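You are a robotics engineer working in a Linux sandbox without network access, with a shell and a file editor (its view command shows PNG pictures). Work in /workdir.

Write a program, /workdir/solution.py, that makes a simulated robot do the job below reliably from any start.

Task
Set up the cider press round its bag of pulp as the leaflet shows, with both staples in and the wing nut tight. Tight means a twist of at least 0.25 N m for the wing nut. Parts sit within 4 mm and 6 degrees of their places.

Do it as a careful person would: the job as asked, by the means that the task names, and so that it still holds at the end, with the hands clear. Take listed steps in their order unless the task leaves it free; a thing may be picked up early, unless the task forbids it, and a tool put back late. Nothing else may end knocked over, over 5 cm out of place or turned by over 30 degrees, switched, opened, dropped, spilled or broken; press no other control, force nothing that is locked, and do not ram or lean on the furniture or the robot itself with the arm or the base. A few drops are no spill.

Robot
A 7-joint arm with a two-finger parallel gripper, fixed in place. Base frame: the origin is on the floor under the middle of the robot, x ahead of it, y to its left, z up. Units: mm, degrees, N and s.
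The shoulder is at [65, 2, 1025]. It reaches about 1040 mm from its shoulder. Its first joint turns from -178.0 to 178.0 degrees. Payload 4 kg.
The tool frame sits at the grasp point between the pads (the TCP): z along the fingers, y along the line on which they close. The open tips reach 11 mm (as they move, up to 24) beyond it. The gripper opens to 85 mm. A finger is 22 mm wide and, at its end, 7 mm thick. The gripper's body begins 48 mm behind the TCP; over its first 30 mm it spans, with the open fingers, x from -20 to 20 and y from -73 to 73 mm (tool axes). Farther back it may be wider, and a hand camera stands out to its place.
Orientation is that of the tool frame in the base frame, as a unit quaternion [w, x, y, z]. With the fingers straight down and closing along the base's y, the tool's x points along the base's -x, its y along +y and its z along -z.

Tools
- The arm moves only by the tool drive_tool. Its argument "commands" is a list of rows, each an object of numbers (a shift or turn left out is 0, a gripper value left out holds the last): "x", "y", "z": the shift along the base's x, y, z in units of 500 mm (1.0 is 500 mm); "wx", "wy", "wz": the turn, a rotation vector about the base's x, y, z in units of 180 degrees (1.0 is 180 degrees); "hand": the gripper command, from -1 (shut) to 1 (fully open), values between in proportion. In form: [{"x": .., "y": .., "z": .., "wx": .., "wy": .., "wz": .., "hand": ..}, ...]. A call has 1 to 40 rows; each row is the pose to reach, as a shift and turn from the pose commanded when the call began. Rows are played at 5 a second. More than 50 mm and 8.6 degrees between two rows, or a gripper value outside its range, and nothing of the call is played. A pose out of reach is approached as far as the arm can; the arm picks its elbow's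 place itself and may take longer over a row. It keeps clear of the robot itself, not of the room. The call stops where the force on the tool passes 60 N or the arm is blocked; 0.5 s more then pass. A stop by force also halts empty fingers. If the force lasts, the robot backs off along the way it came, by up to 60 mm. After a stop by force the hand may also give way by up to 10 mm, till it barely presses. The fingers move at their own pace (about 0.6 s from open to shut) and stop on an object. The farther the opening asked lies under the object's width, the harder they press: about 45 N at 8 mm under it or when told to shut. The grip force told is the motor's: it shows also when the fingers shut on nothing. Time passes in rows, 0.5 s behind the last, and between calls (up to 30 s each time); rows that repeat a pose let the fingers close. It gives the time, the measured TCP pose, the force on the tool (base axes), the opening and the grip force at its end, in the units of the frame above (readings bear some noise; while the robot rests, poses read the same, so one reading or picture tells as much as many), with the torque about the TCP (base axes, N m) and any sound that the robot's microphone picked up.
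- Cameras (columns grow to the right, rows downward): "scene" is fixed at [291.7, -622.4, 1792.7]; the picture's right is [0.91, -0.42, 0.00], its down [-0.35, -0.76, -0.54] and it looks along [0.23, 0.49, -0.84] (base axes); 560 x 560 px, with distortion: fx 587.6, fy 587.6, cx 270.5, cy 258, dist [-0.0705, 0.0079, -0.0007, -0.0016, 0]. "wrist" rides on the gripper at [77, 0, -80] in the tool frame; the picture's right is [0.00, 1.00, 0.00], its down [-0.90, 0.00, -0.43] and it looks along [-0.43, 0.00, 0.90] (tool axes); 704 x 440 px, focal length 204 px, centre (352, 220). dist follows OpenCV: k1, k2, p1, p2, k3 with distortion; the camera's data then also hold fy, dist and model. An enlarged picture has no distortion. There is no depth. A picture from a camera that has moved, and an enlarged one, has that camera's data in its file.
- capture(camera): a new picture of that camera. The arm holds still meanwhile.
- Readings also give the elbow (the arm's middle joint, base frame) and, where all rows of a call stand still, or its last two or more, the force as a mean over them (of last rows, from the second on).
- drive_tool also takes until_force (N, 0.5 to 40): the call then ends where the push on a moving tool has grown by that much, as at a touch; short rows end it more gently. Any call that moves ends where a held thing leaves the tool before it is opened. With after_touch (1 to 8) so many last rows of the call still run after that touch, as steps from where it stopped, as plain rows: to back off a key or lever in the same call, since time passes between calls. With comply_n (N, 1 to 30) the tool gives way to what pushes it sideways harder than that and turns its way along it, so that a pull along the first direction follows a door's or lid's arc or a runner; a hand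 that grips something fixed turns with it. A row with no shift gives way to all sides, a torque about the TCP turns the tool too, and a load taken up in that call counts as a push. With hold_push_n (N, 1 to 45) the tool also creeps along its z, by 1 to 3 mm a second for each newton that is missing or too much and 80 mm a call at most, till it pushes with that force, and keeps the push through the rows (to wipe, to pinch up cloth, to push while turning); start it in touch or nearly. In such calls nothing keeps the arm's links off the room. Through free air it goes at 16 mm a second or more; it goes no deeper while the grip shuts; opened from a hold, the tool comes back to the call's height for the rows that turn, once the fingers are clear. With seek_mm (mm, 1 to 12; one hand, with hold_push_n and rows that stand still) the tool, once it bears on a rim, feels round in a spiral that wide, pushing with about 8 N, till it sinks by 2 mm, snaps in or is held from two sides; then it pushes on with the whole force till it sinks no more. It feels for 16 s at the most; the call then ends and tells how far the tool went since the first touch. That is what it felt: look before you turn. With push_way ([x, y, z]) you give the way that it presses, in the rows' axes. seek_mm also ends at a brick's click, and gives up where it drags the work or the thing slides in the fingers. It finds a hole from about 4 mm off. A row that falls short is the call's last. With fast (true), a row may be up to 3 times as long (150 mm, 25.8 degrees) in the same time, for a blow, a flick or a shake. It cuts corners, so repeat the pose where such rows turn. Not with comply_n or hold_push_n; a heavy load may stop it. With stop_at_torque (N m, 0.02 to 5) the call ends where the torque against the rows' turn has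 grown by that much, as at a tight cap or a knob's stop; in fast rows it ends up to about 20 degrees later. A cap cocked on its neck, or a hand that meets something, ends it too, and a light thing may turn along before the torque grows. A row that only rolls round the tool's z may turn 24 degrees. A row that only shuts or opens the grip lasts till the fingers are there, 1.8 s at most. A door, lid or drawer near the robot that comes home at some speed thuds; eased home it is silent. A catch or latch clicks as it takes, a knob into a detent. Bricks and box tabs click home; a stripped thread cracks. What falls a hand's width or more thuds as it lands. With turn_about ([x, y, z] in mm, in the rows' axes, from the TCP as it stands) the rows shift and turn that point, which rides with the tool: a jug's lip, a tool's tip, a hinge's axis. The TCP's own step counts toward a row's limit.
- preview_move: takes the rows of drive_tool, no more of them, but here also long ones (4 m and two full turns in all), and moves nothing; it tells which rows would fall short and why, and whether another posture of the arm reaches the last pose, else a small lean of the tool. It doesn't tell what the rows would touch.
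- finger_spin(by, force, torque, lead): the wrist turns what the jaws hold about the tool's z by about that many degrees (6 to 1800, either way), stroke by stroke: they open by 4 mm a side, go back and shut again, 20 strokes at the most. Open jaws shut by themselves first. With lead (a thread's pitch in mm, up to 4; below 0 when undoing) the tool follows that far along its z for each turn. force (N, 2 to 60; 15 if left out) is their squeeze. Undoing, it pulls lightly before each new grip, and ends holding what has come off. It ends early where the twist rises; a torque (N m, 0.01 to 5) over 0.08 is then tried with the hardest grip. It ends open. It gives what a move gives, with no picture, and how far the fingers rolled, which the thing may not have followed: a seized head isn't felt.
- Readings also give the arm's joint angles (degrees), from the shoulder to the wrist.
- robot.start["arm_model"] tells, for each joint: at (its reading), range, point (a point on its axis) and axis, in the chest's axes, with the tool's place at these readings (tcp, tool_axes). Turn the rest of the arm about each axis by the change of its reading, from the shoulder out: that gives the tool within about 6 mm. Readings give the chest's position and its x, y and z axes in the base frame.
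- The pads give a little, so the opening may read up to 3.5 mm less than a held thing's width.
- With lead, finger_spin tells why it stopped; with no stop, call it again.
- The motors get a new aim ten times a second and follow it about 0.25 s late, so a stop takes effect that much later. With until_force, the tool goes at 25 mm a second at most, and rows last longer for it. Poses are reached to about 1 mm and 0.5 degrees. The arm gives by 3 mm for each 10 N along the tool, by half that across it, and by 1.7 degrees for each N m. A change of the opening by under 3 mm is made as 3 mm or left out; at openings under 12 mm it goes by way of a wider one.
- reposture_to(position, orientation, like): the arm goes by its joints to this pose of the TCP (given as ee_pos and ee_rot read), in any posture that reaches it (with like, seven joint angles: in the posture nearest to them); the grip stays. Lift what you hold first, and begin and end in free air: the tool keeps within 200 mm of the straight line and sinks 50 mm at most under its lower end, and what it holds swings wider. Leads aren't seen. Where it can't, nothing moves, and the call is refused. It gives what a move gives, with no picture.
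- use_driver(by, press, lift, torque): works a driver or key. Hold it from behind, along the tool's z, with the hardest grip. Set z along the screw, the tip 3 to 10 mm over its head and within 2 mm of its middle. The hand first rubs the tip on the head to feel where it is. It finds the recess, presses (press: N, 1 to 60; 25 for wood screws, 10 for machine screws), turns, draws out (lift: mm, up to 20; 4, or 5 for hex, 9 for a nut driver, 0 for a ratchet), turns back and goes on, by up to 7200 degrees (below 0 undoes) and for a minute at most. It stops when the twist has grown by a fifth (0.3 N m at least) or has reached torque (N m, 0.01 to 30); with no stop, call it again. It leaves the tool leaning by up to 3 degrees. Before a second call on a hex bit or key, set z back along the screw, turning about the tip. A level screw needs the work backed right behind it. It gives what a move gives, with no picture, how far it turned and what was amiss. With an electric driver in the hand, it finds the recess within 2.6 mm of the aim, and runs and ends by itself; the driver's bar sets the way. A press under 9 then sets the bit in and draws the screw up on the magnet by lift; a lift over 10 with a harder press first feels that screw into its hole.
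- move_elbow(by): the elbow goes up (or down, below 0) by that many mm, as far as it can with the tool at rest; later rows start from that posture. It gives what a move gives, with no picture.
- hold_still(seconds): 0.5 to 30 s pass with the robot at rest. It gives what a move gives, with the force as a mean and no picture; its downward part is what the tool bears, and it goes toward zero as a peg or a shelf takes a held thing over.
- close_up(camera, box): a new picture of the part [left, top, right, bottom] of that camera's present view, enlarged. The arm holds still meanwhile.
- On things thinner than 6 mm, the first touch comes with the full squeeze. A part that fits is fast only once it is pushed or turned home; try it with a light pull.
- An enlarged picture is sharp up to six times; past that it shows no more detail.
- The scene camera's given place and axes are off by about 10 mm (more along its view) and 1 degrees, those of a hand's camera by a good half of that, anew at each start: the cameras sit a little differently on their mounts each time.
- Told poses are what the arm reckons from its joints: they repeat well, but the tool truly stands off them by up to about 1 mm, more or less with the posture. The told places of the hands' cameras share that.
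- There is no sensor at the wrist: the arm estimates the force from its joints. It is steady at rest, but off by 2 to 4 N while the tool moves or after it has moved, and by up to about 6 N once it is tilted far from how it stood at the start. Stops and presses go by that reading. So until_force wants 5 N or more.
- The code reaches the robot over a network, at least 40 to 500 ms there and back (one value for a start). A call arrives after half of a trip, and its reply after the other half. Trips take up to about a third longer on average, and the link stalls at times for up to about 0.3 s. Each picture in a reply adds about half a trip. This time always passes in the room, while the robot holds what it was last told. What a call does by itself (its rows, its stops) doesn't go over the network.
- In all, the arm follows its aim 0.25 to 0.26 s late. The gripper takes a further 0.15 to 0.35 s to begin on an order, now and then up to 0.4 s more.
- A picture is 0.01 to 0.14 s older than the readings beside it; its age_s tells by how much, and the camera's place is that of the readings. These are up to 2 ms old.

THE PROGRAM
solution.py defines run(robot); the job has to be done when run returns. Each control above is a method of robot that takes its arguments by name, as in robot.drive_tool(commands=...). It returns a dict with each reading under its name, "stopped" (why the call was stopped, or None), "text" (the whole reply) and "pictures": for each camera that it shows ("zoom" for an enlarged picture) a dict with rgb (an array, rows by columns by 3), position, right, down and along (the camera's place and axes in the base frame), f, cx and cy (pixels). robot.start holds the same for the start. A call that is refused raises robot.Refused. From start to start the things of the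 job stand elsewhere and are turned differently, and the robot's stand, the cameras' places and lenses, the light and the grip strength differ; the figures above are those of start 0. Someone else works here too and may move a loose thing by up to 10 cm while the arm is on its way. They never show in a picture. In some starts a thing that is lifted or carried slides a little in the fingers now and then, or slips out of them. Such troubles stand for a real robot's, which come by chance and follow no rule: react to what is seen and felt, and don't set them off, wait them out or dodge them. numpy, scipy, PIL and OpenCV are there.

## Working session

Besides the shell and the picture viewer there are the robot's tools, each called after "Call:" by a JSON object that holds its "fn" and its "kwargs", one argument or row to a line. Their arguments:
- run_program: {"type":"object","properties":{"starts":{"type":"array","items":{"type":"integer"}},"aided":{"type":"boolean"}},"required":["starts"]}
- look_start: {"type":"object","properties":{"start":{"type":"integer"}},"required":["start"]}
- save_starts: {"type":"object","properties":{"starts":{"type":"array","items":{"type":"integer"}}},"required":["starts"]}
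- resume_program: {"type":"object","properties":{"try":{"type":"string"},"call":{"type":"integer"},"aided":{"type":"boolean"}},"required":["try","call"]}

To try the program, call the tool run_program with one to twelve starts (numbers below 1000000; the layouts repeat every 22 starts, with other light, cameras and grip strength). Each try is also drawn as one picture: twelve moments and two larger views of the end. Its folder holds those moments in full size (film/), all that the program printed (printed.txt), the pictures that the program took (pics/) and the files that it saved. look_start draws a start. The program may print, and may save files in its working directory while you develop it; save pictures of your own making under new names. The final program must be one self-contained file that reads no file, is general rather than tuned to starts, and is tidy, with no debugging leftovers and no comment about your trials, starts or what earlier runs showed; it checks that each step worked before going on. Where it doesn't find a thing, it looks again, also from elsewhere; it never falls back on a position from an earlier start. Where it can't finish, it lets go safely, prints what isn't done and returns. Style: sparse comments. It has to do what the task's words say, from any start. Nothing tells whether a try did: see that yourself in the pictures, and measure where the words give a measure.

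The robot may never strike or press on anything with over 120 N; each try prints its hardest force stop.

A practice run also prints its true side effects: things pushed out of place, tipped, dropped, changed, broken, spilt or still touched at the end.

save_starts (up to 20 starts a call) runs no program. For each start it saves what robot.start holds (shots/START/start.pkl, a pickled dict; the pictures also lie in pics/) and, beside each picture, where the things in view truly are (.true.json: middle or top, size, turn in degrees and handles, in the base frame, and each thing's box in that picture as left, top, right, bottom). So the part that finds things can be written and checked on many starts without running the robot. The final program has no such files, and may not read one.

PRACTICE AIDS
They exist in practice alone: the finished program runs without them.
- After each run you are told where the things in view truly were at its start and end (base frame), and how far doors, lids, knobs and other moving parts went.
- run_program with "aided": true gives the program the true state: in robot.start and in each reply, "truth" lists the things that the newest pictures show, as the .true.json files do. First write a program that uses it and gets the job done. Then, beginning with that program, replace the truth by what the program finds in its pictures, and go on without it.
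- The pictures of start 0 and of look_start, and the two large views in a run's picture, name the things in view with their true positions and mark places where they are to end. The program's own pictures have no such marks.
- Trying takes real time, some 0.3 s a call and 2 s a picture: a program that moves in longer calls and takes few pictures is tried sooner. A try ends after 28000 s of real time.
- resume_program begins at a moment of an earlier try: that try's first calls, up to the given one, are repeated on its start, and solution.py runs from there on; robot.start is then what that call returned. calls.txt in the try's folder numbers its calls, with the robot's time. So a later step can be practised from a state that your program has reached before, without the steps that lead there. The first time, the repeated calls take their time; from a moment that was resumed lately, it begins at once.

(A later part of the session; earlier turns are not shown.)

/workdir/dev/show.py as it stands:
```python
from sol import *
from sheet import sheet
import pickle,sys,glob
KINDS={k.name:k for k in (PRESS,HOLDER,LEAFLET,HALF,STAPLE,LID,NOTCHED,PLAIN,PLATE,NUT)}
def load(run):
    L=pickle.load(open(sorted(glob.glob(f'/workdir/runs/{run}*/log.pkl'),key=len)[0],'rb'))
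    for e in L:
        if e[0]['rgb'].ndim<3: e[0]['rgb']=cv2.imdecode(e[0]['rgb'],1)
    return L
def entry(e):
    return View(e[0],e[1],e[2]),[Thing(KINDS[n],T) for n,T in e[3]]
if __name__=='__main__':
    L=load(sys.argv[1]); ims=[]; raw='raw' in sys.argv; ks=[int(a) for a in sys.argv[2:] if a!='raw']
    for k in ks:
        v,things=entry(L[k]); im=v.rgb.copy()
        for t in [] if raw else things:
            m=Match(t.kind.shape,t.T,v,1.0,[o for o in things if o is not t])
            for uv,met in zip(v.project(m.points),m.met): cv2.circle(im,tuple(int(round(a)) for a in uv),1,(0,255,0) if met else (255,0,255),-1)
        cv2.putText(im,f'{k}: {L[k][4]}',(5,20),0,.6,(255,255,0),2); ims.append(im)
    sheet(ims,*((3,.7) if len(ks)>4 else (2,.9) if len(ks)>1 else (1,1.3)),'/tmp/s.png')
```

```bash
cd /workdir/src; cat a_geo.py b_parts.py
```

```text
"""Sets up the cider press: basket halves, staples, half lids, blocks, pressure plate, wing nut."""
import collections
import contextlib
import functools
import itertools

import cv2
import numpy as np
from numpy.linalg import inv, norm
from scipy.ndimage import gaussian_filter1d, maximum_filter1d
from scipy.spatial import cKDTree
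from scipy.spatial.transform import Rotation

# ---------------------------------------------------------------- geometry (mm, degrees, 4x4 poses)

UP = np.array([0.0, 0.0, 1.0])


def unit(v):
    v = np.asarray(v, float)
    return v / np.maximum(norm(v, axis=-1, keepdims=True), 1e-9)


def wrap(angle, period=360.0):
    return (angle + period / 2) % period - period / 2


def rotation(vector):
    return cv2.Rodrigues(np.radians(np.asarray(vector, float)))[0]


def rotvec(R):
    return Rotation.from_matrix(R[:3, :3]).as_rotvec(degrees=True)


def frame(R, p):
    T = np.eye(4)
    T[:3, :3], T[:3, 3] = R, p
    return T


def pose(x=0.0, y=0.0, z=0.0, yaw=0.0):
    return frame(rotation([0, 0, yaw]), [x, y, z])


def apply(T, points):
    return np.asarray(points, float) @ T[:3, :3].T + T[:3, 3]


def shifted(T, shift):
    return frame(T[:3, :3], T[:3, 3] + shift)


def turned(T, vector, about=None):
    about = T[:3, 3] if about is None else about
    R = rotation(vector)
    return frame(R @ T[:3, :3], about + R @ (T[:3, 3] - about))


def yaw_of(T):
    return np.degrees(np.arctan2(T[1, 0], T[0, 0]))


def angle_between(a, b):
    return np.degrees(np.arccos(np.clip(unit(a) @ unit(b), -1, 1)))


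def prism(outline, z0, z1, top=None):
    ends = (outline, z0), (outline if top is None else top, z1)
    return np.array([np.c_[o, np.full(len(o), z)] for o, z in ends], float)


def box(x0, x1, y0, y1, z0, z1):
    return prism([(x0, y0), (x1, y0), (x1, y1), (x0, y1)], z0, z1)


def arc(r, angles, x=0.0, y=0.0):
    return np.c_[x + r * np.cos(np.radians(angles)), y + r * np.sin(np.radians(angles))]


def drum(r, z0, z1, x=0.0, y=0.0, n=32, top=None):
    angles = np.arange(n) * 360 / n
    return prism(arc(r, angles, x, y), z0, z1, arc(top or r, angles, x, y))


def band(r0, r1, z0, z1, angles):
    inner, outer = arc(r0, angles), arc(r1, angles)
    return [prism([inner[k], outer[k], outer[k + 1], inner[k + 1]], z0, z1) for k in range(len(angles) - 1)]


def round_about(solids, *yaws):
    return [apply(pose(yaw=yaw), s) for yaw in yaws for s in solids]


def face_normals(solid):
    """Outward normals of a prism's sides, then of its two ends, and a point on each."""
    middle = solid.mean((0, 1))
    ahead = np.roll(solid, -1, axis=1)
    sides = np.cross(ahead[0] - solid[0], solid[1] - solid[0])
    normals = unit(np.vstack([sides, np.cross(solid - middle, ahead - middle).sum(1)]))
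    at = np.vstack([solid[0], solid[:, 0]])
    return normals * np.sign(((at - middle) * normals).sum(1))[:, None], at


def surface_points(solids, step):
    points = []
    for s in solids:
        loop = np.hstack([np.linspace(s[:, k - 1], s[:, k], int(norm(s[0, k] - s[0, k - 1]) / step) + 1,
                                      endpoint=False).swapaxes(0, 1) for k in range(s.shape[1])])
        points.append(np.linspace(loop[0], loop[1], int(norm(loop[1, 0] - loop[0, 0]) / step) + 2).reshape(-1, 3))
        for end in loop:
            rings = int(norm(end - end.mean(0), axis=1).min() / step) + 1
            points.append(np.linspace(end.mean(0), end, rings, endpoint=False).reshape(-1, 3))
    points = np.vstack(points)
    return points[np.unique(np.round(points / (0.5 * step)), axis=0, return_index=True)[1]]


class Shape:
    """A union of convex prisms with points along its edges; marks are rims drawn on a face."""

    def __init__(self, solids, marks=(), step=3.0):
        self.solids = solids
        faces = [face_normals(s) for s in solids]
        self.planes = np.vstack([np.c_[n, -(n * at).sum(1)] for n, at in faces]).astype(np.float32)
        ends = np.cumsum([0] + [len(n) for n, _ in faces])
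        self.faces = [slice(a, b) for a, b in zip(ends, ends[1:])]
        self.corners = np.vstack([s.reshape(-1, 3) for s in solids])
        self.middle = (self.corners.min(0) + self.corners.max(0)) / 2
        self.radius = norm(self.corners - self.middle, axis=1).max()
        self.marks, self.step = marks, step

    def skin(self):
        return surface_points(self.solids, 6.0)

    def edges(self):
        """Rows of point, direction and the normals of the two faces; and which rows are marks."""
        rows, marked = [], []
        for k, s in enumerate([*self.solids, *self.marks]):
            normals, n, mark = face_normals(s)[0], s.shape[1], k >= len(self.solids)
            for i in range(n):
                lines = [(s[1, i], s[1, (i + 1) % n], n + 1), (s[0, i], s[0, (i + 1) % n], n),
                         (s[0, i], s[1, i], (i - 1) % n)]
                for a, b, other in lines[:1 if mark else 3]:
                    count = max(1, round(norm(b - a) / self.step))
                    rows += [(a + (b - a) * (j + 0.5) / count, unit(b - a), normals[i], normals[other])
                             for j in range(count)]
                    marked += [mark] * count
        rows, marked = np.array(rows), np.array(marked)
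        point, _, one, two = rows.swapaxes(0, 1)
        flush = np.zeros(len(rows), bool)
        for f, g in ((one, two), (two, one)):
            beyond = point + 0.6 * unit(g - f * (f * g).sum(1, keepdims=True))
            flush |= (self.distance(beyond - 0.25 * f) < 0) & (self.distance(beyond + 0.25 * f) > 0)
        keep = marked | ~(flush & ((one * two).sum(1) < 0.85)) & (self.distance(point) > -0.2)
        return rows[keep], marked[keep]

    def distance(self, points):
        """A lower bound of each point's distance from the shape, negative inside."""
        d = self.planes[:, :3] @ points.astype(np.float32).T + self.planes[:, 3:]
        return np.min([d[faces].max(0) for faces in self.faces], axis=0)

    def field(self):
        """The distances on a coarse grid round the shape, and its first corner."""
        low, high = self.corners.min(0) - 90, self.corners.max(0) + 90
        grid = np.stack(np.meshgrid(*(np.arange(a, b, 8) for a, b in zip(low, high)), indexing='ij'), -1)
        return np.array([self.distance(sheet.reshape(-1, 3)) for sheet in grid]).reshape(grid.shape[:3]), low

    def least_distance(self, points, limit):
        field, low = self.field
        cells = np.clip(((points - low) / 8 + 0.5).astype(int), 0, np.array(field.shape) - 1)
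        rough = field[tuple(cells.T)]
        near = rough < min(limit + 7, rough.min() + 14)
        return min(limit, float(self.distance(points[near]).min())) if near.any() else limit

    def hides(self, points, eye, grow=-0.3):
        a = self.planes[:, :3] @ points.astype(np.float32).T + (self.planes[:, 3:] - np.float32(grow))
        b = (self.planes[:, :3] @ eye + self.planes[:, 3] - grow).astype(np.float32)[:, None]
        t = a / np.where(a == b, 1e-6, a - b)
        enter, leave = np.where(b < a, t, 0), np.where(b < a, 1, np.where(a > 0, -1, np.where(b > 0, t, 1)))
        return np.any([enter[faces].max(0, initial=0) < leave[faces].min(0, initial=1) for faces in self.faces], axis=0)

    def visible_edges(self, eye):
        rows, marked = self.edges
        point, _, one, two = rows.swapaxes(0, 1)
        front1, front2 = (((eye - point) * n).sum(1) > 0 for n in (one, two))
        crease = front1 & ((one * two).sum(1) < 0.85)
        rows = rows[np.where(marked, front2, (front1 ^ front2) | crease)]
        return rows[~self.hides(rows[:, 0], eye)]


# ---------------------------------------------------------------- the parts, the press and the hand

TABLE = 740.0
TRAY_FLOOR, BASKET_TOP, BAG_TOP, SPINDLE_TOP = 32.0, 134.0, 122.0, 220.0


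def spread(points, count):
    chosen, gaps = [0], np.full(len(points), np.inf)
    while len(chosen) < count:
        gaps = np.minimum(gaps, norm(points - points[chosen[-1]], axis=1))
        chosen.append(int(gaps.argmax()))
    return points[chosen]


class Kind:
    """A sort of thing: its shape, the colours of its solids, its own turn of symmetry, its grips
    (point, closing direction, width, cost) and its places in the frame of the press. It arrives so far
    aside from the spindle, then nearer, and is lined up at the entry height over its place. Tipped lists the
    other ways it can lie, the easiest to right first; let go with a lean under righting, it falls upright."""

    def __init__(self, name, shape, colours, period=360, grips=(), places=(), entry=15, aside=(0, 0), tipped=(), righting=0):
        self.name, self.shape, self.period, self.places = name, shape, period, places
        self.entry, self.aside, self.righting = entry, aside, righting
        self.rests = [self.grounded(frame(rotation(turn), 0) @ pose(*-shape.middle), 0) for turn in ([0, 0, 0], *tipped)]
        self.grips = [(np.array(at, float), unit(axis), width, cost) for at, axis, width, cost in grips]
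        self.spots = {}
        for colour, solids, count in colours:
            skins = [(surface_points([s], 6.0), s.mean((0, 1))) for s in solids]
            self.spots[colour] = spread(np.vstack([p + 3.5 * unit(middle - p) for p, middle in skins]), count)

    def bottom(self, T):
        return apply(T, self.shape.corners)[:, 2].min()

    def grounded(self, T, height):
        return shifted(T, (height - self.bottom(T)) * UP)


def level(angle):
    return np.append(arc(1, angle)[0], 0)


def make_press():
    guide = box(81.5, 90, -8, 8, TRAY_FLOOR, 41)
    guide[1, [0, 3], 0] = 85
    rim = band(104, 108.6, TRAY_FLOOR, 46, np.arange(0, 361, 10))
    spout = box(-134.5, -108.6, -13.8, 13.8, 26.5, 36.5)
    feet = round_about([box(108, 131.5, -13.6, 13.6, 0, 4.7)], 0, 120, 240)
    bag = [drum(62, TRAY_FLOOR, 40, top=64.5), drum(64.5, 40, 72, top=66), drum(66, 72, 108, top=65),
           drum(65, 108, BAG_TOP, top=60.1)]
    solids = [drum(108.6, 26.5, TRAY_FLOOR, n=36), *rim, spout, *feet, *bag,
              drum(7.8, BAG_TOP, 214, n=24), drum(7.8, 214, SPINDLE_TOP, n=24, top=5.3),
              *round_about([drum(7.25, 4.7, 11.1, x=120, n=6)], 0, 120, 240),
              *round_about([guide], 40, 90, 140, 220, 270, 320),
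              *round_about([box(68, 86, -1.1, 1.1, TRAY_FLOOR, 40)], 0, 180)]
    return Kind('press', Shape(solids), [('red', rim, 18), ('red', rim + feet + [spout], 30), ('wood', bag[2:], 10)])


def make_half():
    staves = round_about([box(70.45, 78.95, -9.6, 9.6, 0, 102)], *range(-80, 81, 20))
    hoops = [s for z in (15, 80.3) for s in band(78.95, 81.6, z, z + 13.8, np.linspace(-86, 86, 13))]
    lugs = [box(2.2, 20, side * 78, side * 99, 80.5, 102) for side in (1, -1)]
    fins = [box(2.7, 7, side * 56.4, side * 70.4, 93.8, 102) for side in (1, -1)]
    holes = [drum(3.8, 101.9, 102, 11, side * 90.1, n=12) for side in (1, -1)]
    grips = [(74.7 * level(a) + 99 * UP, level(a), 11, abs(a) / 15) for a in range(-60, 61, 20)]
    grips += [(74.7 * level(a) + 55 * UP, level(a), 10, 9) for a in (-80, 80)]
    return Kind('basket half', Shape(staves + hoops + lugs + fins, holes, step=4.0),
                [('wood', staves, 36), ('dark', lugs, 6)], 360, grips,
                [pose(z=TRAY_FLOOR, yaw=yaw) for yaw in (90, -90)], aside=(50, 3),
                tipped=[(0, 90, 0), (0, -90, 0), (180, 0, 0)], righting=20)


def make_staple():
    corners = (13, 19, 0), (-13, 19, 90), (-13, 3, 180), (13, 3, 270)
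    head = prism(np.vstack([arc(3, a + np.arange(0, 91, 30), x, z) for x, z, a in corners]), -4, 4)[:, :, [0, 2, 1]]
    legs = [drum(3, -29.6, 0.5, x, n=12) for x in (11, -11)]
    grips = [((0, 0, 12), (0, 1, 0), 8, 0), ((0, 0, 15), (1, 0, 0), 32, 4), ((0, 0, -20), (1, 0, 0), 28, 7)]
    grips += [((x, 0, -3.8), (0, 0, 1), 52, 6 + abs(x) / 3) for x in (0, 11, -11)]
    return Kind('staple', Shape([head, *legs], step=1.5), [('steel', [head], 16)], 180, grips,
                [pose(x, 0, BASKET_TOP, 90) for x in (-90, 90)], entry=38, tipped=[(90, 0, 0)])


def make_lid():
    board = prism(arc(67.6, np.linspace(-82, 82, 17)), 0, 16)
    grips = [((48, 0, 27), level(a), 15, 0) for a in range(0, 180, 15)] + [((38.5, 0, 8), (1, 0, 0), 58, 9)]
    grips += [((x, side * y, 8), (0, 0, 1), 16, 3) for x, y in ((52, 30), (25, 50)) for side in (1, -1)]
    return Kind('half lid', Shape([board, drum(7.5, 16, 34, x=47.8, n=16)]), [('wood', [board], 24)], 360, grips,
                [pose(0, side * 0.6, BAG_TOP, side * 90) for side in (1, -1)], entry=20, aside=(28, 8),
                tipped=[(0, -90, 0), (0, -150, 0)], righting=65)


def make_notched():
    solids = [box(-56, 56, -12, 12, 0, 20)] + [box(a, b, -12, 12, 20, 26) for a, b in ((-56, -37), (-11, 11), (37, 56))]
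    grips = [((x, 0, 14), (0, 1, 0), 24, abs(x) / 30) for x in (-44, -30, -24, 0, 24, 30, 44)]
    grips += [((x, 0, 13), (0, 0, 1), 26, 2) for x in (-46, 0, 46)]
    return Kind('notched block', Shape(solids), [('wood', solids[:1], 20)], 180, grips,
                [pose(x, 0, BAG_TOP + 16, 90) for x in (28, -28)], aside=(22, 0),
                tipped=[(0, 90, 0), (180, 0, 0), (90, 0, 0)], righting=10)


def make_plain():
    solids = [box(-52, 52, -12, 12, 0, 24)]
    grips = [((x, 0, 17), (0, 1, 0), 24, abs(x) / 30) for x in (-42, -33, -24, 0, 24, 33, 42)]
    return Kind('plain block', Shape(solids), [('green', solids, 20)], 180, grips,
                [pose(0, y, BAG_TOP + 36) for y in (24, -24)], aside=(22, 0), tipped=[(0, 90, 0)], righting=30)


def make_plate():
    solids = [drum(34, 0, 6), drum(16.8, 6, 22)]
    grips = [((0, 0, z), level(a), width, cost) for z, width, cost in ((16, 34, 0), (3, 68, 9)) for a in range(0, 180, 15)]
    return Kind('pressure plate', Shape(solids, [drum(8.8, 21.9, 22)], step=2.0), [('dark', solids[:1], 20)], 0, grips,
                [pose(z=BAG_TOP + 60)], entry=50, tipped=[(180, 0, 0)], righting=70)


def make_nut():
    wing = prism([(15, 5), (48.3, 19), (48.3, 30), (40, 36), (15, 22.6)], -4, 4)[:, :, [0, 2, 1]]
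    solids = [drum(16, 0, 23.7), *round_about([wing], 0, 180)]
    grips = [((0, 0, 14), level(90 + a), 32, (a / 14) ** 2) for a in (0, 20, -20, 35, -35)]
    grips += [((side * 34, 0, 22.8), (-side * 0.43, 0, 0.9), 18, 3) for side in (1, -1)]
    return Kind('wing nut', Shape(solids, [drum(8.2, 23.6, 23.7)], step=2.0), [('red', solids, 20)], 180, grips,
                [pose(z=BAG_TOP + 82)], entry=28, tipped=[(89, 11, -11), (89, -11, 11)], righting=30)


def make_holder():
    block = box(-23.8, 23.8, -12, 12, 0, 36)
    return Kind('staple holder', Shape([block], step=2.0), [('brown', [box(-23.8, 23.8, -12, 12, 0, 24)], 16)], 180)


def make_leaflet():
    sheet, foot = (apply(turned(np.eye(4), [0, 30, 0]), box(0, 1, -214, 214, 1, top)) for top in (305, 40))
    return Kind('leaflet', Shape([sheet], step=6.0), [('white', [foot], 50)])


PRESS, HOLDER, LEAFLET = make_press(), make_holder(), make_leaflet()
HALF, STAPLE, LID, NOTCHED = make_half(), make_staple(), make_lid(), make_notched()
PLAIN, PLATE, NUT = make_plain(), make_plate(), make_nut()
CAMERA = frame(np.array([[0, 1, 0], [-0.9026, 0, -0.4305], [-0.4305, 0, 0.9026]]).T, [77, 0, -80.4])


def fingertip(gap):
    """How far the finger ends reach past the TCP at this opening."""
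    return np.sqrt(57.15 ** 2 - (gap / 2 - 5.5) ** 2) - 32.3


@functools.lru_cache(maxsize=None)
def pad_shape(gap):
    y, z = gap / 2 + 0.3, fingertip(gap)
    outline = [(-11, z - 37.5), (11, z - 37.5), (11, z - 4), (10, z - 1.3), (7, z), (-7, z), (-10, z - 1.3), (-11, z - 4)]
    return Shape(round_about([prism(outline, y, y + 6.6)[:, :, [0, 2, 1]]], 0, 180), step=1.5)


@functools.lru_cache(maxsize=None)
def hand_shape(gap, wrist=True):
    def link(outline, half_width):
        return prism(cv2.convexHull(np.float32(outline))[:, 0], -half_width, half_width)[:, :, [2, 0, 1]]

    def pivots(*places):
        return np.vstack([arc(6, np.arange(0, 360, 60), *p) for p in places])

    y, z = gap / 2, fingertip(gap)
    finger = [box(-11, 11, y, y + 7.5, z - 38, z),
              link([(y + 7, z - 5), (y + 14, z - 9), (y + 14, z - 50), (y + 7, z - 50)], 7),
              link(pivots((y + 7.5, z - 44.5), (y + 25.5, z - 51), (62, -87), (30, -84)), 13.5),
              link(pivots((y + 2, z - 55), (13, -77)), 19.5)]
    palm = [box(-20, 20, -30, 30, -80, -52), drum(39, -145, -72, n=12)]
    behind = [drum(47, -300, -145, n=12), box(55, 100, -22, 22, -118, -72), box(40, 100, -46, 46, -190, -148),
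              box(-68, -35, -22, 22, -130, -78)]
    return Shape(round_about(finger, 0, 180) + palm + (behind if wrist else []))


class Thing:
    def __init__(self, kind, T, holder=None):
        self.kind, self.T, self.holder, self.place = kind, T, holder, None

    def bounds(self, margin):
        low, high = self.kind.shape.corners.min(0) - margin, self.kind.shape.corners.max(0) + margin
        return apply(self.T, list(itertools.product(*zip(low, high))))

    @property
    def middle(self):
        return apply(self.T, self.kind.shape.middle)

    @property
    def lie(self):
        """Which of its kind's rests the thing is nearest to; 0 is upright."""
        return int(np.argmax(self.rest_axes()[..., 2].max(1)))

    def rest_axes(self):
        """For each rest, and its twin by symmetry, the direction in the room that would point up."""
        twin = [-1, -1, 1] if self.kind.period == 180 else 1
        return np.array([[rest[2, :3], rest[2, :3] * twin] for rest in self.kind.rests]) @ self.T[:3, :3].T

    def laid_flat(self, height):
        """The nearest pose in which the thing rests on a level top."""
        up = max(self.rest_axes()[self.lie], key=lambda axis: axis[2])
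        return self.kind.grounded(turned(self.T, angle_between(up, UP) * unit(np.cross(up, UP)), self.middle), height)
```

```bash
cd /workdir/dev; grep -n "^#29[135]" ../runs/025_start60/log.txt | cut -c1-600; tail -1 ../runs/025_start60/log.txt; cat st.py; cat t_tip.py; ls ../shots | head -50 | tr '\n' ' '; grep -c "blocked\|leant" ../runs/0[12]*/log.txt | grep -v ":0"
```

```text
457:#291 t705 work/advance/set_aside/carry/go/go n15  p[ 578.3 -223.8  849.2] F[-0.7  0.  -2.3] M[0.09, 0.25, 0.04] gap 24.1 gf 26.2 q[   7   84   48   28    6  110 -117]  hardest press of base, trunk or arm so far: 63 N stops so far: 1
461:#293 t710 work/advance/set_aside/ease n27 {'until_force': 7} p[ 587.3 -221.1  806.7] F[-1.3  1.3 -1.5] M[-0.11, -0.04, 0.25] gap 24.1 gf 25.4 q[   6   89   47   23    4  110 -121] stopped in row 20: the arm was blocked (forearm on something outside); the commanded pose is now the measured  the forearm leant on something, up to 63 N hardest press of base, trunk or arm so far: 63 N stops so far: 2
463:#295 t713 work/advance/set_aside/release/go/go n7  p[ 599.  -209.5  818.9] F[-2.4  0.   0.2] M[0.17, -0.06, 0.1] gap 31.1 gf 0.1 q[   5   89   47   17    4  114 -121] stopped in row 5: the arm was blocked (forearm on something outside); the commanded pose is now the measured o the forearm leant on something, up to 64 N hardest press of base, trunk or arm so far: 64 N stops so far: 3
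mount [-0.2  1.  11.4] [-0.3  0.1 -0.1] press (array([563.6,  50.7, 739.9]), np.float64(0.002255803425348785)) cpu 122
from show import *
np.set_printoptions(suppress=True,precision=1,linewidth=160)
class R: pass
def state(run,k):
    L=load(run); s=int(sorted(glob.glob(f'/workdir/runs/{run}*'),key=len)[0].split('start')[1])%22
    r=R(); r.start=pickle.load(open(f'../shots/{s}/start.pkl','rb')); j=Job(r)
    v,th=entry(L[k]); j.press=th[0]; j.mount=L[k][2]
    j.fixtures=[t for t in th if t.kind in (HOLDER,LEAFLET)]; j.parts=[t for t in th[1:] if t not in j.fixtures]
    for t in j.parts:
        if j.on_press(t): t.place=j.place_of(t)
        for h in j.fixtures:
            if t.kind is STAPLE and h.kind is HOLDER and norm((h.T@STOWED-t.T)[:3,3])<3: t.holder=h
    j.trodden=[t.middle[:2] for t in entry(L[16])[1]+th if t.kind is not LEAFLET]
    return j,L
from t_plan import *
import collections
KS={'half':HALF,'staple':STAPLE,'lid':LID,'notched':NOTCHED,'plain':PLAIN,'plate':PLATE,'nut':NUT}
def advance(j,kind):
    for k in STEPS[:STEPS.index(kind)]:
        t=j.loose(k)[0]; t.place=len(j.placed(k)); t.T=j.press.T@k.places[t.place]; t.holder=None
def trial(s,kind,lie,rng,verbose=False):
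    j=world(s); advance(j,kind)
    ts=j.loose(kind); t=ts[rng.integers(len(ts))]
    for o in ts:
        if o is not t: o.place=0; o.T=j.press.T@kind.places[0]; o.holder=None
    t.holder=None; p0=t.middle[:2]
    for _ in range(200):
        f=rng.uniform(0,1)**2; p=p0+f*(j.press.middle[:2]-p0)+rng.normal(0,30,2)
        t.T=pose(*p,740,rng.uniform(0,360))@kind.rests[lie]
        if gap_between(kind.shape.skin,t.T,j.others(t))>1 and not j.on_press(t) and p[0]>345: break
    out=[f'r{j.arm.bearing(t.middle)[1]:.0f} gap{gap_between(kind.shape.skin,t.T,j.others(t)):.0f}']
    for _ in range(6):
        try: grip,goal,thing,final=j.choose(kind)
        except Trouble: return False,out+['NONE']
        if grip is None:
            class Done(Exception): pass
            def tr(*a,**k):
                raise Done(sys._getframe(1).f_locals['way'])
            j.travel=tr
            try: j.nudge(t)
            except Done as e: t.T=shifted(t.T,60*e.args[0]); out.append('PUSH'); continue
            except Trouble: return False,out+['NOPUSH']
        if final: return True,out
        t.T=goal; l=t.lie; lean=angle_between(goal[2,:3],kind.rests[0][2,:3])
        if lean<=kind.righting+.1: l=0
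        out.append(f'->{l}'+(f'({lean:.0f})' if l==0 and lean>1 else '')+f' c{grip.cost:.0f}')
        if kind is STAPLE and l==0: t.holder=min(j.fixtures,key=lambda h:norm(h.middle-t.middle))
        elif l==0: t.T=pose(*t.middle[:2],740,yaw_of(t.T))@kind.rests[0]
    return False,out+['LOOP']
if __name__=='__main__':
    n=int(sys.argv[1])
    for name in sys.argv[2:]:
        kind=KS[name]
        for lie in range(1,len(kind.rests)):
            rng=np.random.default_rng(lie); t0=time.time()
            res=[trial(int(rng.integers(22)),kind,lie,rng) for _ in range(n)]
            print(name,lie,f'{sum(r[0] for r in res)}/{n} {(time.time()-t0)/n:.0f}s','| ok:',' ; '.join(' '.join(r[1][1:]) for r in res if r[0])[:130],'| bad:',' ; '.join(' '.join(r[1]) for r in res if not r[0])[:200],flush=True)
0 1 10 11 12 13 14 15 16 17 18 19 2 20 21 22 23 24 25 26 27 28 29 3 30 31 32 33 34 35 36 37 38 39 4 5 6 7 8 9 ../runs/018_start6/log.txt:2
../runs/025_start60/log.txt:8
../runs/025_start80/log.txt:2
```

```bash
cd /workdir/src; cat c_see.py
```

```text
# ---------------------------------------------------------------- seeing

# How a fit may move a thing (three shifts, three turns): the spans it searches, then the spreads it allows.
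ON_TABLE = (8, 8, 0, 0, 0, 7), (10, 10, 0.05, 0.02, 0.02, 10)
UNCALIBRATED = (7, 7, 14, 0, 0, 0), (10, 10, 10, 0.7, 0.7, 10)
IN_HAND = (5, 0, 5, 0, 8, 0), (4, 0.6, 4, 2, 8, 2)
UNMOVED = (0, 0, 0, 0, 0, 0), (1, 0.6, 0.6, 0.7, 0.7, 1.2)
END_ON = (0, 0, 4, 0, 0, 0), (0.15, 0.4, 3, 0.5, 0.3, 0.5)
ON_PRESS = (4, 4, 0, 0, 0, 5), (4, 4, 2, 2, 2, 5)
MEASURED = (3, 3, 0, 0, 0, 3), (2, 2, 0.4, 0.6, 0.6, 2)
ASKEW = (4, 4, 6, 0, 0, 0), (4, 4, 4, 5, 5, 5)
FOUND = 0.42


def ramp(x, zero, one):
    return np.clip((x - zero) / (one - zero), 0, 1)


class View:
    """One picture of the hand camera; mount is where the camera truly sits against its told place."""

    def __init__(self, picture, gap, mount):
        self.rgb = picture['rgb']
        self.size = np.array(self.rgb.shape[1::-1])
        self.f, self.centre = picture['f'], np.array([picture['cx'], picture['cy']]) - 0.5
        axes = np.array([picture['right'], picture['down'], picture['along']]).T
        self.told = frame(Rotation.from_matrix(axes).as_matrix(), picture['position'])
        self.tool, self.gap = self.told @ inv(CAMERA), round(gap * 2) / 2
        self.T = self.told @ mount
        self.tone = cv2.GaussianBlur(np.log(self.rgb.astype(np.float32) + 25), (0, 0), 0.8)

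    @property
    def eye(self):
        return self.T[:3, 3]

    def project(self, points):
        q = (points - self.eye) @ self.T[:3, :3]
        return self.centre + self.f * q[..., :2] / np.maximum(q[..., 2:], 1)

    def holds(self, uv, margin=3):
        return ((uv > margin) & (uv < self.size - 1 - margin)).all(-1)

    def shows(self, thing, others=None):
        """Whether some of the thing is in the picture; given others, whether most of it is, unhidden."""
        points = apply(thing.T, thing.kind.shape.corners)
        inside = self.holds(self.project(points))
        return inside.mean() > 0.25 if others is None else (inside & ~self.blocked(points, others)).mean() > 0.7

    def blocked(self, points, things):
        hidden = np.zeros(len(points), bool)
        for shape, T in [(hand_shape(self.gap, False), self.tool)] + [(t.kind.shape, t.T) for t in things]:
            rays, reach = points - self.eye, apply(T, shape.middle) - self.eye
            nearest = rays * np.clip(rays @ reach / (rays * rays).sum(1), 0, 1)[:, None]
            near = ~hidden & (norm(nearest - reach, axis=1) < shape.radius)
            if near.any():
                hidden[near] = shape.hides(apply(inv(T), points[near]), apply(inv(T), self.eye), 0.5)
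        return hidden

    def open_area(self, things):
        """Mask of the pixels that neither the fingers nor these things cover."""
        mask = np.ones(self.size[::-1], np.uint8)
        for shape, T in [(hand_shape(self.gap, False), self.tool)] + [(t.kind.shape, t.T) for t in things]:
            for solid in shape.solids:
                uv = np.clip(self.project(apply(T, solid.reshape(-1, 3))), -20000, 20000)
                cv2.fillConvexPoly(mask, cv2.convexHull(uv.round().astype(np.int32)), 0)
        return cv2.erode(mask, np.ones((5, 5), np.uint8))

    def colours(self):
        """How much each pixel looks like each material, judged against the grey of the table."""
        log = np.log(cv2.GaussianBlur(self.rgb.astype(np.float32), (0, 0), 0.7) + 10)
        a, b, light = log[..., 0] - log[..., 1], log[..., 1] - log[..., 2], log.mean(2)
        grey = (self.open_area([]) > 0) & (abs(a) < 0.3) & (b > -0.2) & (b < 0.35) & (light > 3.9)
        for _ in range(2):
            ref = [np.median(c[grey]) if grey.any() else 0 for c in (a, b, light)]
            grey &= (abs(a - ref[0]) < 0.07) & (abs(b - ref[1]) < 0.1)
        a, b, light = a - ref[0], b - ref[1], light - ref[2]
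        plain = ramp(abs(a), 0.18, 0.1) * ramp(abs(b), 0.22, 0.14)
        return {'red': ramp(a - 0.5 * np.maximum(b, 0), 0.34, 0.5),
                'wood': ramp(a + 0.1 * (self.rgb[..., 0] > 235), 0.0, 0.08) * ramp(b, 0.1, 0.2) * ramp(a - b, 0.3, 0.18),
                'green': ramp(a, -0.08, -0.18),
                'steel': 0.55 + 0.45 * ramp(abs(a), 0.25, 0.15) * ramp(abs(b), 0.3, 0.18),
                'dark': ramp(light, -0.3, -0.55) * plain,
                'brown': ramp(a, 0.08, 0.16) * ramp(a, 0.52, 0.42) * ramp(light, -0.1, -0.3) * ramp(b - a, 0.06, -0.02),
                'white': ramp(light, 0.1, 0.25) * plain}

    def slopes(self, uv, across, steps):
        """The picture's contrast at these steps (px) across a line through each point."""
        steps = np.r_[steps[0] - 1, steps, steps[-1] + 1]
        strip = 0
        for side in (-1.5, 0, 1.5):
            xy = (uv + side * across[:, ::-1] * [1, -1])[:, None] + steps[None, :, None] * across[:, None]
            strip = strip + cv2.remap(self.tone, xy.astype(np.float32), None, cv2.INTER_LINEAR,
                                      borderMode=cv2.BORDER_REPLICATE) / 3
        return norm(strip[:, 2:] - strip[:, :-2], axis=2)


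class Match:
    """The edges of a shape at a pose, each paired with the best edge within reach (mm) in a view."""

    def __init__(self, shape, T, view, reach, others=None):
        rows = shape.visible_edges(apply(inv(T), view.eye))
        points, along = apply(T, rows[:, 0]), rows[:, 1] @ T[:3, :3].T
        keep = view.holds(view.project(points))
        if others is not None:
            keep[keep] = ~view.blocked(points[keep], others)
        rays = unit(points - view.eye)
        keep &= norm(np.cross(rays, along), axis=1) > 0.3
        self.points, self.count = points[keep], int(keep.sum())
        self.way = unit(np.cross(rays[keep], along[keep]))
        self.miss = self.weight = self.met = np.zeros(0)
        if not self.count:
            return
        uv = view.project(self.points)
        line = view.project(self.points + 0.2 * along[keep]) - uv
        across = unit(line[:, ::-1] * [1, -1])
        self.slant = np.arctan2(across[:, 1], across[:, 0])
        self.scale = ((view.project(self.points + 0.2 * self.way) - uv) * across).sum(1) / 0.2
        pixels = max(2.0, reach * np.median(abs(self.scale)))
        steps = np.arange(-int(pixels) - 1, int(pixels) + 2)
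        slope = view.slopes(uv, across, steps)
        self.peaks = slope[:, 1:-1] * (slope[:, 1:-1] >= slope[:, :-2]) * (slope[:, 1:-1] >= slope[:, 2:])
        best = (np.sqrt(self.peaks) * np.exp(-0.7 * (steps[1:-1] / pixels) ** 2)).argmax(1)
        before, at, after = (slope[np.arange(self.count), best + k] for k in range(3))
        offset = steps[1:-1][best] + np.clip(0.5 * (before - after) / np.minimum(before - 2 * at + after, -1e-6), -0.5, 0.5)
        strength = self.peaks[np.arange(self.count), best]
        self.miss = offset / self.scale
        self.met = (strength > 0.05) & ((abs(offset) < 1.0) | (abs(self.miss) < 0.6))
        self.weight = (ramp(strength, 0.02, 0.15) / (1 + (offset / max(0.7, 0.35 * pixels)) ** 2) ** 2
                       * min(1, 150 / self.count) / (0.3 ** 2 + (0.5 / self.scale) ** 2))

    def jacobian(self, about, axes):
        return np.c_[self.way @ axes, np.radians(np.cross(self.points - about, self.way) @ axes)]


def nudged(T, step, about, axes):
    return shifted(turned(T, axes @ step[3:], about), axes @ step[:3])


def sweep(thing, views, others, spans, axes):
    """Of a grid of shifts and turns within these spans, takes the one that lays most edges on edges."""
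    grid = np.array(list(itertools.product(*[np.linspace(-s, s, 15) if s else [0] for s in spans])))
    reach = norm(spans[:3]) + np.radians(norm(spans[3:])) * thing.kind.shape.radius
    score = -1e-3 * norm(grid, axis=1)
    for m in (Match(thing.kind.shape, thing.T, view, reach, others) for view in views):
        if m.count:
            some = np.arange(0, m.count, m.count // 250 + 1)
            blur = max(0.7, max(spans[:3]) / 12 * np.median(abs(m.scale)))
            proof = gaussian_filter1d(np.sqrt(ramp(m.peaks, 0.03, 0.3)), blur, axis=1)
            offsets = (m.jacobian(thing.middle, axes) * m.scale[:, None])[some] @ grid.T + proof.shape[1] / 2
            score = score + blur * proof[some[:, None], np.clip(offsets.astype(int), 0, proof.shape[1] - 1)].sum(0)
    thing.T = nudged(thing.T, grid[score.argmax()], thing.middle, axes)


def fit(thing, views, others=(), freedom=ON_TABLE, axes=np.eye(3)):
    """Moves the thing until its edges lie on those in the views; returns the share that does."""
    spans, sigma = np.array(freedom, float)
    if not thing.kind.period:
        spans[3:] *= abs(thing.T[:3, 2] @ axes) < 0.9
    views = [v for v in views if v.shows(thing)]
    if spans.any():
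        sweep(thing, views, others, spans, axes)
    stiffness, total = 1 / np.square(sigma), np.zeros(6)
    for reach in (2.5, 2, 1.5, 1):
        H, g = np.diag(stiffness), -stiffness * total
        for view in views:
            m = Match(thing.kind.shape, thing.T, view, reach, others)
            J = m.jacobian(thing.middle, axes)
            H, g = H + J.T @ (J * m.weight[:, None]), g + J.T @ (m.weight * m.miss)
        step = np.linalg.solve(H, g)
        thing.T, total = nudged(thing.T, step, thing.middle, axes), total + step
    return agreement(thing, views, others)


def drift(things, view, others):
    """How far these things, taken as one, appear shifted from where they are known to be."""
    shift = np.zeros(3)
    for reach in (2, 1.5, 1):
        H, g = np.eye(3), -shift
        for thing in things:
            m = Match(thing.kind.shape, shifted(thing.T, shift), view, reach, [t for t in others if t is not thing])
            H, g = H + m.way.T @ (m.way * m.weight[:, None]), g + m.way.T @ (m.weight * m.miss)
        shift = shift + np.linalg.solve(H, g)
    return shift


def agreement(thing, views, others=()):
    met = np.concatenate([[]] + [Match(thing.kind.shape, thing.T, v, 1.0, others).met for v in views])
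    return met.sum() / (len(met) + 10)


def colour_share(thing, views, others=()):
    colour, spots = next(iter(thing.kind.spots.items()))
    points, seen = apply(thing.T, spots), []
    for view in views:
        uv = view.project(points)
        uv = uv[view.holds(uv) & ~view.blocked(points, others)].round().astype(int)
        seen += list(view.colours[colour][uv[:, 1], uv[:, 0]])
    return sum(seen) / (len(seen) + 1)


def confirm(thing, views, others, freedom=ON_TABLE):
    """Scores a thing near its known pose by edges and colour, and refines that pose if it is there."""
    seen = Thing(thing.kind, thing.T)
    score = fit(seen, views, others, freedom) * np.sqrt(colour_share(seen, views, others))
    if score > FOUND:
        thing.T = seen.T
    return score


def fit_held(thing, view):
    """Fits a thing in the fingers; it counts as slid only where a wider search fits clearly better."""
    axes = view.tool[:3, :3]
    if thing.kind is STAPLE and angle_between(thing.T[:3, 2], -axes[:, 2]) < 25:
        if (score := fit(thing, [view], (), END_ON, axes)) > 0.55:
            return score
    start, best = thing.T, (fit(thing, [view], (), IN_HAND, axes), thing.T)
    for spans in ((14, 0, 14, 0, 24, 0), (0, 5, 0, 20, 0, 20), (8, 0, 8, 0, 50, 0), (0, 0, 0, 12, 12, 55)):
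        for T in (start, best[1]) if best[0] < 0.62 else ():
            thing.T = T
            fit(thing, [view], (), (spans, (4, 2, 4, 5, 8, 5)), axes)
            best = max(best, (fit(thing, [view], (), IN_HAND, axes), thing.T), key=lambda b: b[0])
    thing.T = start
    if (score := fit(thing, [view], (), UNMOVED, axes)) < max(best[0] - 0.1, 0.55):
        score, thing.T = max(best, (score, thing.T), key=lambda b: b[0])
    return score


def face_press(press, view):
    """Turns the press to where its feet and spout are seen; returns the share of its edges that fit."""
    spots = np.vstack([[[x, y, 28] for x in (-117, -123, -129) for y in (-9, -3, 3, 9)],
                       *round_about([[[x, y, 4] for x in (114, 121, 128) for y in (-10, 10)]], 0, 120, 240)])
    yaws = np.arange(0, 360, 2)
    uv = view.project(np.array([apply(press.T @ pose(yaw=yaw), spots) for yaw in yaws]))
    red = cv2.remap(view.colours['red'], uv.astype(np.float32), None, cv2.INTER_LINEAR).mean(1)
    options = []
    for _ in range(3):
        option = Thing(PRESS, press.T @ pose(yaw=yaws[red.argmax()]))
        options.append((fit(option, [view], (), UNCALIBRATED), red.max(), option.T))
        red[abs(wrap(yaws - yaws[red.argmax()])) < 15] = 0
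    score, _, press.T = max(options, key=lambda o: o[0] + 0.2 * o[1])
    return score


def find_pads(view):
    """The finger pads as this view shows them, whatever the camera's mount."""
    found = []
    for shift in [np.zeros(3), *(6 * np.eye(3)), *(-6 * np.eye(3))]:
        pads = Thing(Kind('pads', pad_shape(view.gap), []), shifted(view.tool, shift))
        for span in (7, 2):
            score = fit(pads, [view], None, ((span, span, span, 0, 0, 0), (5, 5, 5, 0.6, 0.6, 0.6)), view.T[:3, :3])
        found.append((score, pads))
    return max(found, key=lambda f: f[0])


def calibrate(press, sights, mount):
    """Fits the press and the camera's mount together. A sight is a view and a thing (the press or
    the pads) as found in that view alone; its edges are paired there."""
    stiffness, pairs = 1 / np.square([50, 50, 50, 0.02, 0.02, 50, 20, 20, 20, 2, 2, 2]), []
    for view, thing in sights:
        m = Match(thing.kind.shape, thing.T, view, 1.2, () if thing.kind is PRESS else None)
        rays = unit(apply(inv(view.T), m.points + m.way * m.miss[:, None]))
        pairs.append((view, thing.kind is PRESS, m, apply(inv(thing.T), m.points), rays, m.way @ view.T[:3, :3]))
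    for _ in range(8):
        H, g = np.diag(stiffness), -stiffness * np.r_[np.zeros(6), mount[:3, 3], rotvec(mount)]
        for view, fixed, m, points, rays, ways in pairs:
            T = view.told @ mount
            m.points, m.way = apply(press.T if fixed else view.tool, points), ways @ T[:3, :3].T
            reach = m.points - T[:3, 3]
            miss = ((norm(reach, axis=1)[:, None] * rays @ T[:3, :3].T - reach) * m.way).sum(1)
            J = np.c_[fixed * m.jacobian(press.T[:3, 3], np.eye(3)), -m.jacobian(T[:3, 3], T[:3, :3])]
            weight = m.weight * (1 if fixed else 0.2)
            H, g = H + J.T @ (J * weight[:, None]), g + J.T @ (weight * miss)
        step = np.linalg.solve(H, g)
        press.T = nudged(press.T, step[:6], press.T[:3, 3], np.eye(3))
        mount = mount @ frame(rotation(step[9:]), step[6:9])
    for view, _ in sights:
        view.T = view.told @ mount
    return mount


class Search:
    """Finds things on a level patch (its frame and x, y limits) by colour, then by their edges."""
    CELL, PAD = 3.0, 95

    def __init__(self, views, patch, limits, known):
        self.views, self.patch, self.known = views, patch, list(known)
        margin = self.CELL * self.PAD
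        self.xs, self.ys = (np.arange(a - margin, b + margin, self.CELL) for a, b in (limits[:2], limits[2:]))
        self.cover([])

    def cover(self, things):
        self.known += things
        self.open, self.layers = [v.open_area(self.known).astype(np.float32) for v in self.views], {}

    def layer(self, colour, height):
        """How well the views agree that this colour is at each cell of this level."""
        if (colour, height) not in self.layers:
            cells = apply(self.patch, np.stack(np.meshgrid(self.xs, self.ys, [height], indexing='ij'), -1)[:, :, 0])
            seen, value = [], []
            for view, area in zip(self.views, self.open):
                uv = view.project(cells).astype(np.float32)
                seen.append(cv2.remap(area, uv, None, cv2.INTER_NEAREST))
                value.append(cv2.remap(view.colours[colour], uv, None, cv2.INTER_LINEAR))
            seen, value = np.array(seen), np.array(value)
            mean = (seen * value).sum(0) / np.maximum(seen.sum(0), 1)
            least = (value + 1 - seen).min(0)
            layer = np.where(seen.any(0), (mean + np.minimum(least, mean)) / 2, 0.25)
            self.layers[colour, height] = cv2.GaussianBlur(layer, (0, 0), 0.8)
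        return self.layers[colour, height]

    def guesses(self, kind, count):
        skin = kind.shape.skin
        low, high = skin.min(0) - 12, skin.max(0) + 12
        grid = np.mgrid[low[0]:high[0]:2, low[1]:high[1]:2].reshape(2, -1).T
        away, nearest = cKDTree(skin[:, :2]).query(grid, 12)
        ring = np.c_[grid, skin[nearest, 2].mean(1)][abs(away[:, 0] - 6) < 1]
        ring = spread(ring[ring[:, 2] < 80], 32)
        groups = [(colour, spots, 0.3 if k else 1.0) for k, (colour, spots) in enumerate(kind.spots.items())]
        total = sum(weight for _, _, weight in groups)
        groups.append((groups[0][0], ring, -0.6))
        period, step = max(kind.period, 1), min(10, 450 / kind.shape.radius)
        yaws = np.arange(-50, 50, step) if kind is LEAFLET else np.arange(0, period, step)
        nx, ny = len(self.xs) - 2 * self.PAD, len(self.ys) - 2 * self.PAD
        scores = np.zeros((len(yaws), nx, ny), np.float32)
        for score, yaw in zip(scores, yaws):
            for colour, spots, weight in groups:
                for x, y, z in apply(pose(yaw=yaw), spots):
                    i, j = self.PAD + round(x / self.CELL), self.PAD + round(y / self.CELL)
                    score += weight / total / len(spots) * self.layer(colour, 6 * round(z / 6))[i:i + nx, j:j + ny]
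        for _ in range(count):
            k, i, j = np.unravel_index(scores.argmax(), scores.shape)
            if scores[k, i, j] < 0.2:
                return
            yield self.patch @ pose(self.xs[self.PAD + i], self.ys[self.PAD + j], 0, yaws[k])
            near = abs(wrap(yaws - yaws[k], period)) < 3.1 * step
            scores[near, max(i - 4, 0):i + 5, max(j - 4, 0):j + 5] = 0

    def best(self, kind, tries=5, freedom=ON_TABLE):
        found = [(0.0, None)]
        for T in self.guesses(kind, tries):
            thing = Thing(kind, T)
            edges = fit(thing, self.views, self.known, freedom)
            if gap_between(thing.kind.shape.skin, thing.T, self.known) > -4:
                found.append((edges * np.sqrt(colour_share(thing, self.views, self.known)), thing))
                if found[-1][0] > 0.66:
                    break
        return max(found, key=lambda f: f[0])


class Hunt:
    """Finds a part that fell near a point of the table, however it lies and on whatever is there,
    by the edges that nothing known accounts for."""
    CELL, REACH, PAD, WAYS = 3.0, 42, 45, 8

    def __init__(self, views, centre, known):
        self.views, self.centre, self.known = views, centre, known
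        self.proofs = [self.strange_edges(view) for view in views]
        size = 2 * (self.REACH + self.PAD) + 1
        points = np.vstack([apply(t.T, t.kind.shape.skin) for t in known]) - centre
        cells = np.clip((points[:, :2] / self.CELL).round().astype(int) + size // 2, 0, size - 1)
        heights = np.zeros((size, size), np.float32)
        np.maximum.at(heights, tuple(cells.T), points[:, 2])
        self.heights = cv2.erode(cv2.dilate(heights, np.ones((2, 2))), np.ones((3, 3)))

    def way_of(self, match):
        return np.round(match.slant / np.pi * self.WAYS).astype(int) % self.WAYS

    def strange_edges(self, view):
        """For each direction, a picture of how well an unexplained edge runs that way; one under the other."""
        scale = view.f / norm(self.centre - view.eye)
        dx, dy = (cv2.Sobel(view.tone, -1, *order) / 4 for order in ((1, 0), (0, 1)))
        free = np.array([view.open_area([t for t in self.known if t.kind is LEAFLET])] * self.WAYS)
        for thing in self.known:
            m = Match(thing.kind.shape, thing.T, view, 1, [t for t in self.known if t is not thing])
            for uv, way in zip(view.project(m.points).round().astype(int).tolist(), self.way_of(m) if m.count else ()):
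                for near in (way - 1, way, way + 1):
                    cv2.circle(free[near % self.WAYS], uv, round(2 * scale + 0.5), 0, -1)
        layers = []
        for angle, mask in zip(np.arange(self.WAYS) * np.pi / self.WAYS, free):
            c, s = np.float32([np.cos(angle), np.sin(angle)])
            proof = mask * ramp(norm(c * dx + s * dy, axis=2) - 1.5 * norm(c * dy - s * dx, axis=2), 0.02, 0.12)
            proof = cv2.GaussianBlur(cv2.dilate(proof, np.ones([round(2.5 * scale) | 1] * 2)), (0, 0), scale)
            layers.append(proof - 0.7 * cv2.GaussianBlur(proof, (0, 0), 10 * scale))
        return np.vstack(layers)

    def guess(self, kind, T):
        """The best spot for a part turned like this, on what lies below or under the tray: its score and pose."""
        under = apply(T, kind.shape.skin)
        under = spread(under[under[:, 2] < 30], 40)
        n = 2 * self.REACH + 1
        z = np.max([self.heights[i:i + n, j:j + n] - up for (i, j), up in
                    zip((under[:, :2] / self.CELL).round().astype(int) + self.PAD, under[:, 2])] + [np.zeros((n, n))], axis=0)
        spots = np.c_[self.CELL * (np.indices((n, n)).reshape(2, -1).T - self.REACH), z.ravel()]
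        beneath = spots[(spots[:, 2] > 0) & (spots[:, 2] < 48)] * [1, 1, 0]
        spots = np.vstack([spots, beneath] if kind is STAPLE else [spots]) + self.centre
        score = np.zeros(len(spots))
        for view, proof in zip(self.views, self.proofs):
            m = Match(kind.shape, shifted(T, self.centre), view, 1)
            if m.count:
                some = np.linspace(0, m.count - 1, 70).astype(int)
                a, b = (np.float32(p @ view.T[:3, :3]) for p in (spots - view.eye, m.points[some] - self.centre))
                zoom = np.float32(view.f) / np.maximum(a[:, None, 2] + b[:, 2], 1)
                u, v = (np.clip((a[:, None, k] + b[:, k]) * zoom + np.float32(view.centre[k]), 0, int(view.size[k]) - 1) for k in (0, 1))
                score += cv2.remap(proof, u, v + np.float32(self.way_of(m)[some] * view.size[1]), cv2.INTER_NEAREST).mean(1)
        return score.max(), shifted(T, spots[score.argmax()])

    def settle(self, thing):
        for spans in ((5, 5, 0, 0, 0, 6), (0, 0, 14, 20, 20, 0), (3, 3, 0, 0, 0, 3)):
            score = fit(thing, self.views, self.known, (spans, ASKEW[1]))
        gap = min(gap_between(thing.kind.shape.skin, thing.T, self.known), thing.kind.bottom(thing.T) - self.centre[2])
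        return score * np.sqrt(colour_share(thing, self.views, self.known)) * ramp(abs(gap), 9, 4)

    def candidates(self, kind, tilts):
        """Scores and fits of the part, from guesses for each way it can lie, at each of these tilts."""
        found = []
        for k, rest in enumerate(kind.rests):
            guesses, kept = [], []
            for tilt in tilts:
                leant = kind.grounded(turned(rest, tilt, np.zeros(3)), 0)
                span = 360 if any(tilt) or k and kind.period else max(kind.period, 1)
                guesses += [self.guess(kind, pose(yaw=yaw) @ leant) for yaw in np.arange(0, span, min(10, 300 / kind.shape.radius))]
            for _, T in sorted(guesses, key=lambda g: -g[0]):
                if len(kept) < 4 + len(tilts) and all(norm(rotvec(T @ inv(o))) > 12 or norm((T - o)[:3, 3]) > 20 for o in kept):
                    kept.append(T)
            found += [(self.settle(thing), thing) for thing in (Thing(kind, T) for T in kept)]
        return found


def gap_between(points, T, things, limit=30.0):
    """The least distance from points given in the frame T to these things, up to the limit."""
    points = apply(T, points)
    low, high = points.min(0), points.max(0)
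    for thing in things:
        if norm(np.clip(thing.middle, low, high) - thing.middle) < thing.kind.shape.radius + limit:
            limit = thing.kind.shape.least_distance(apply(inv(thing.T), points), limit)
    return limit
```

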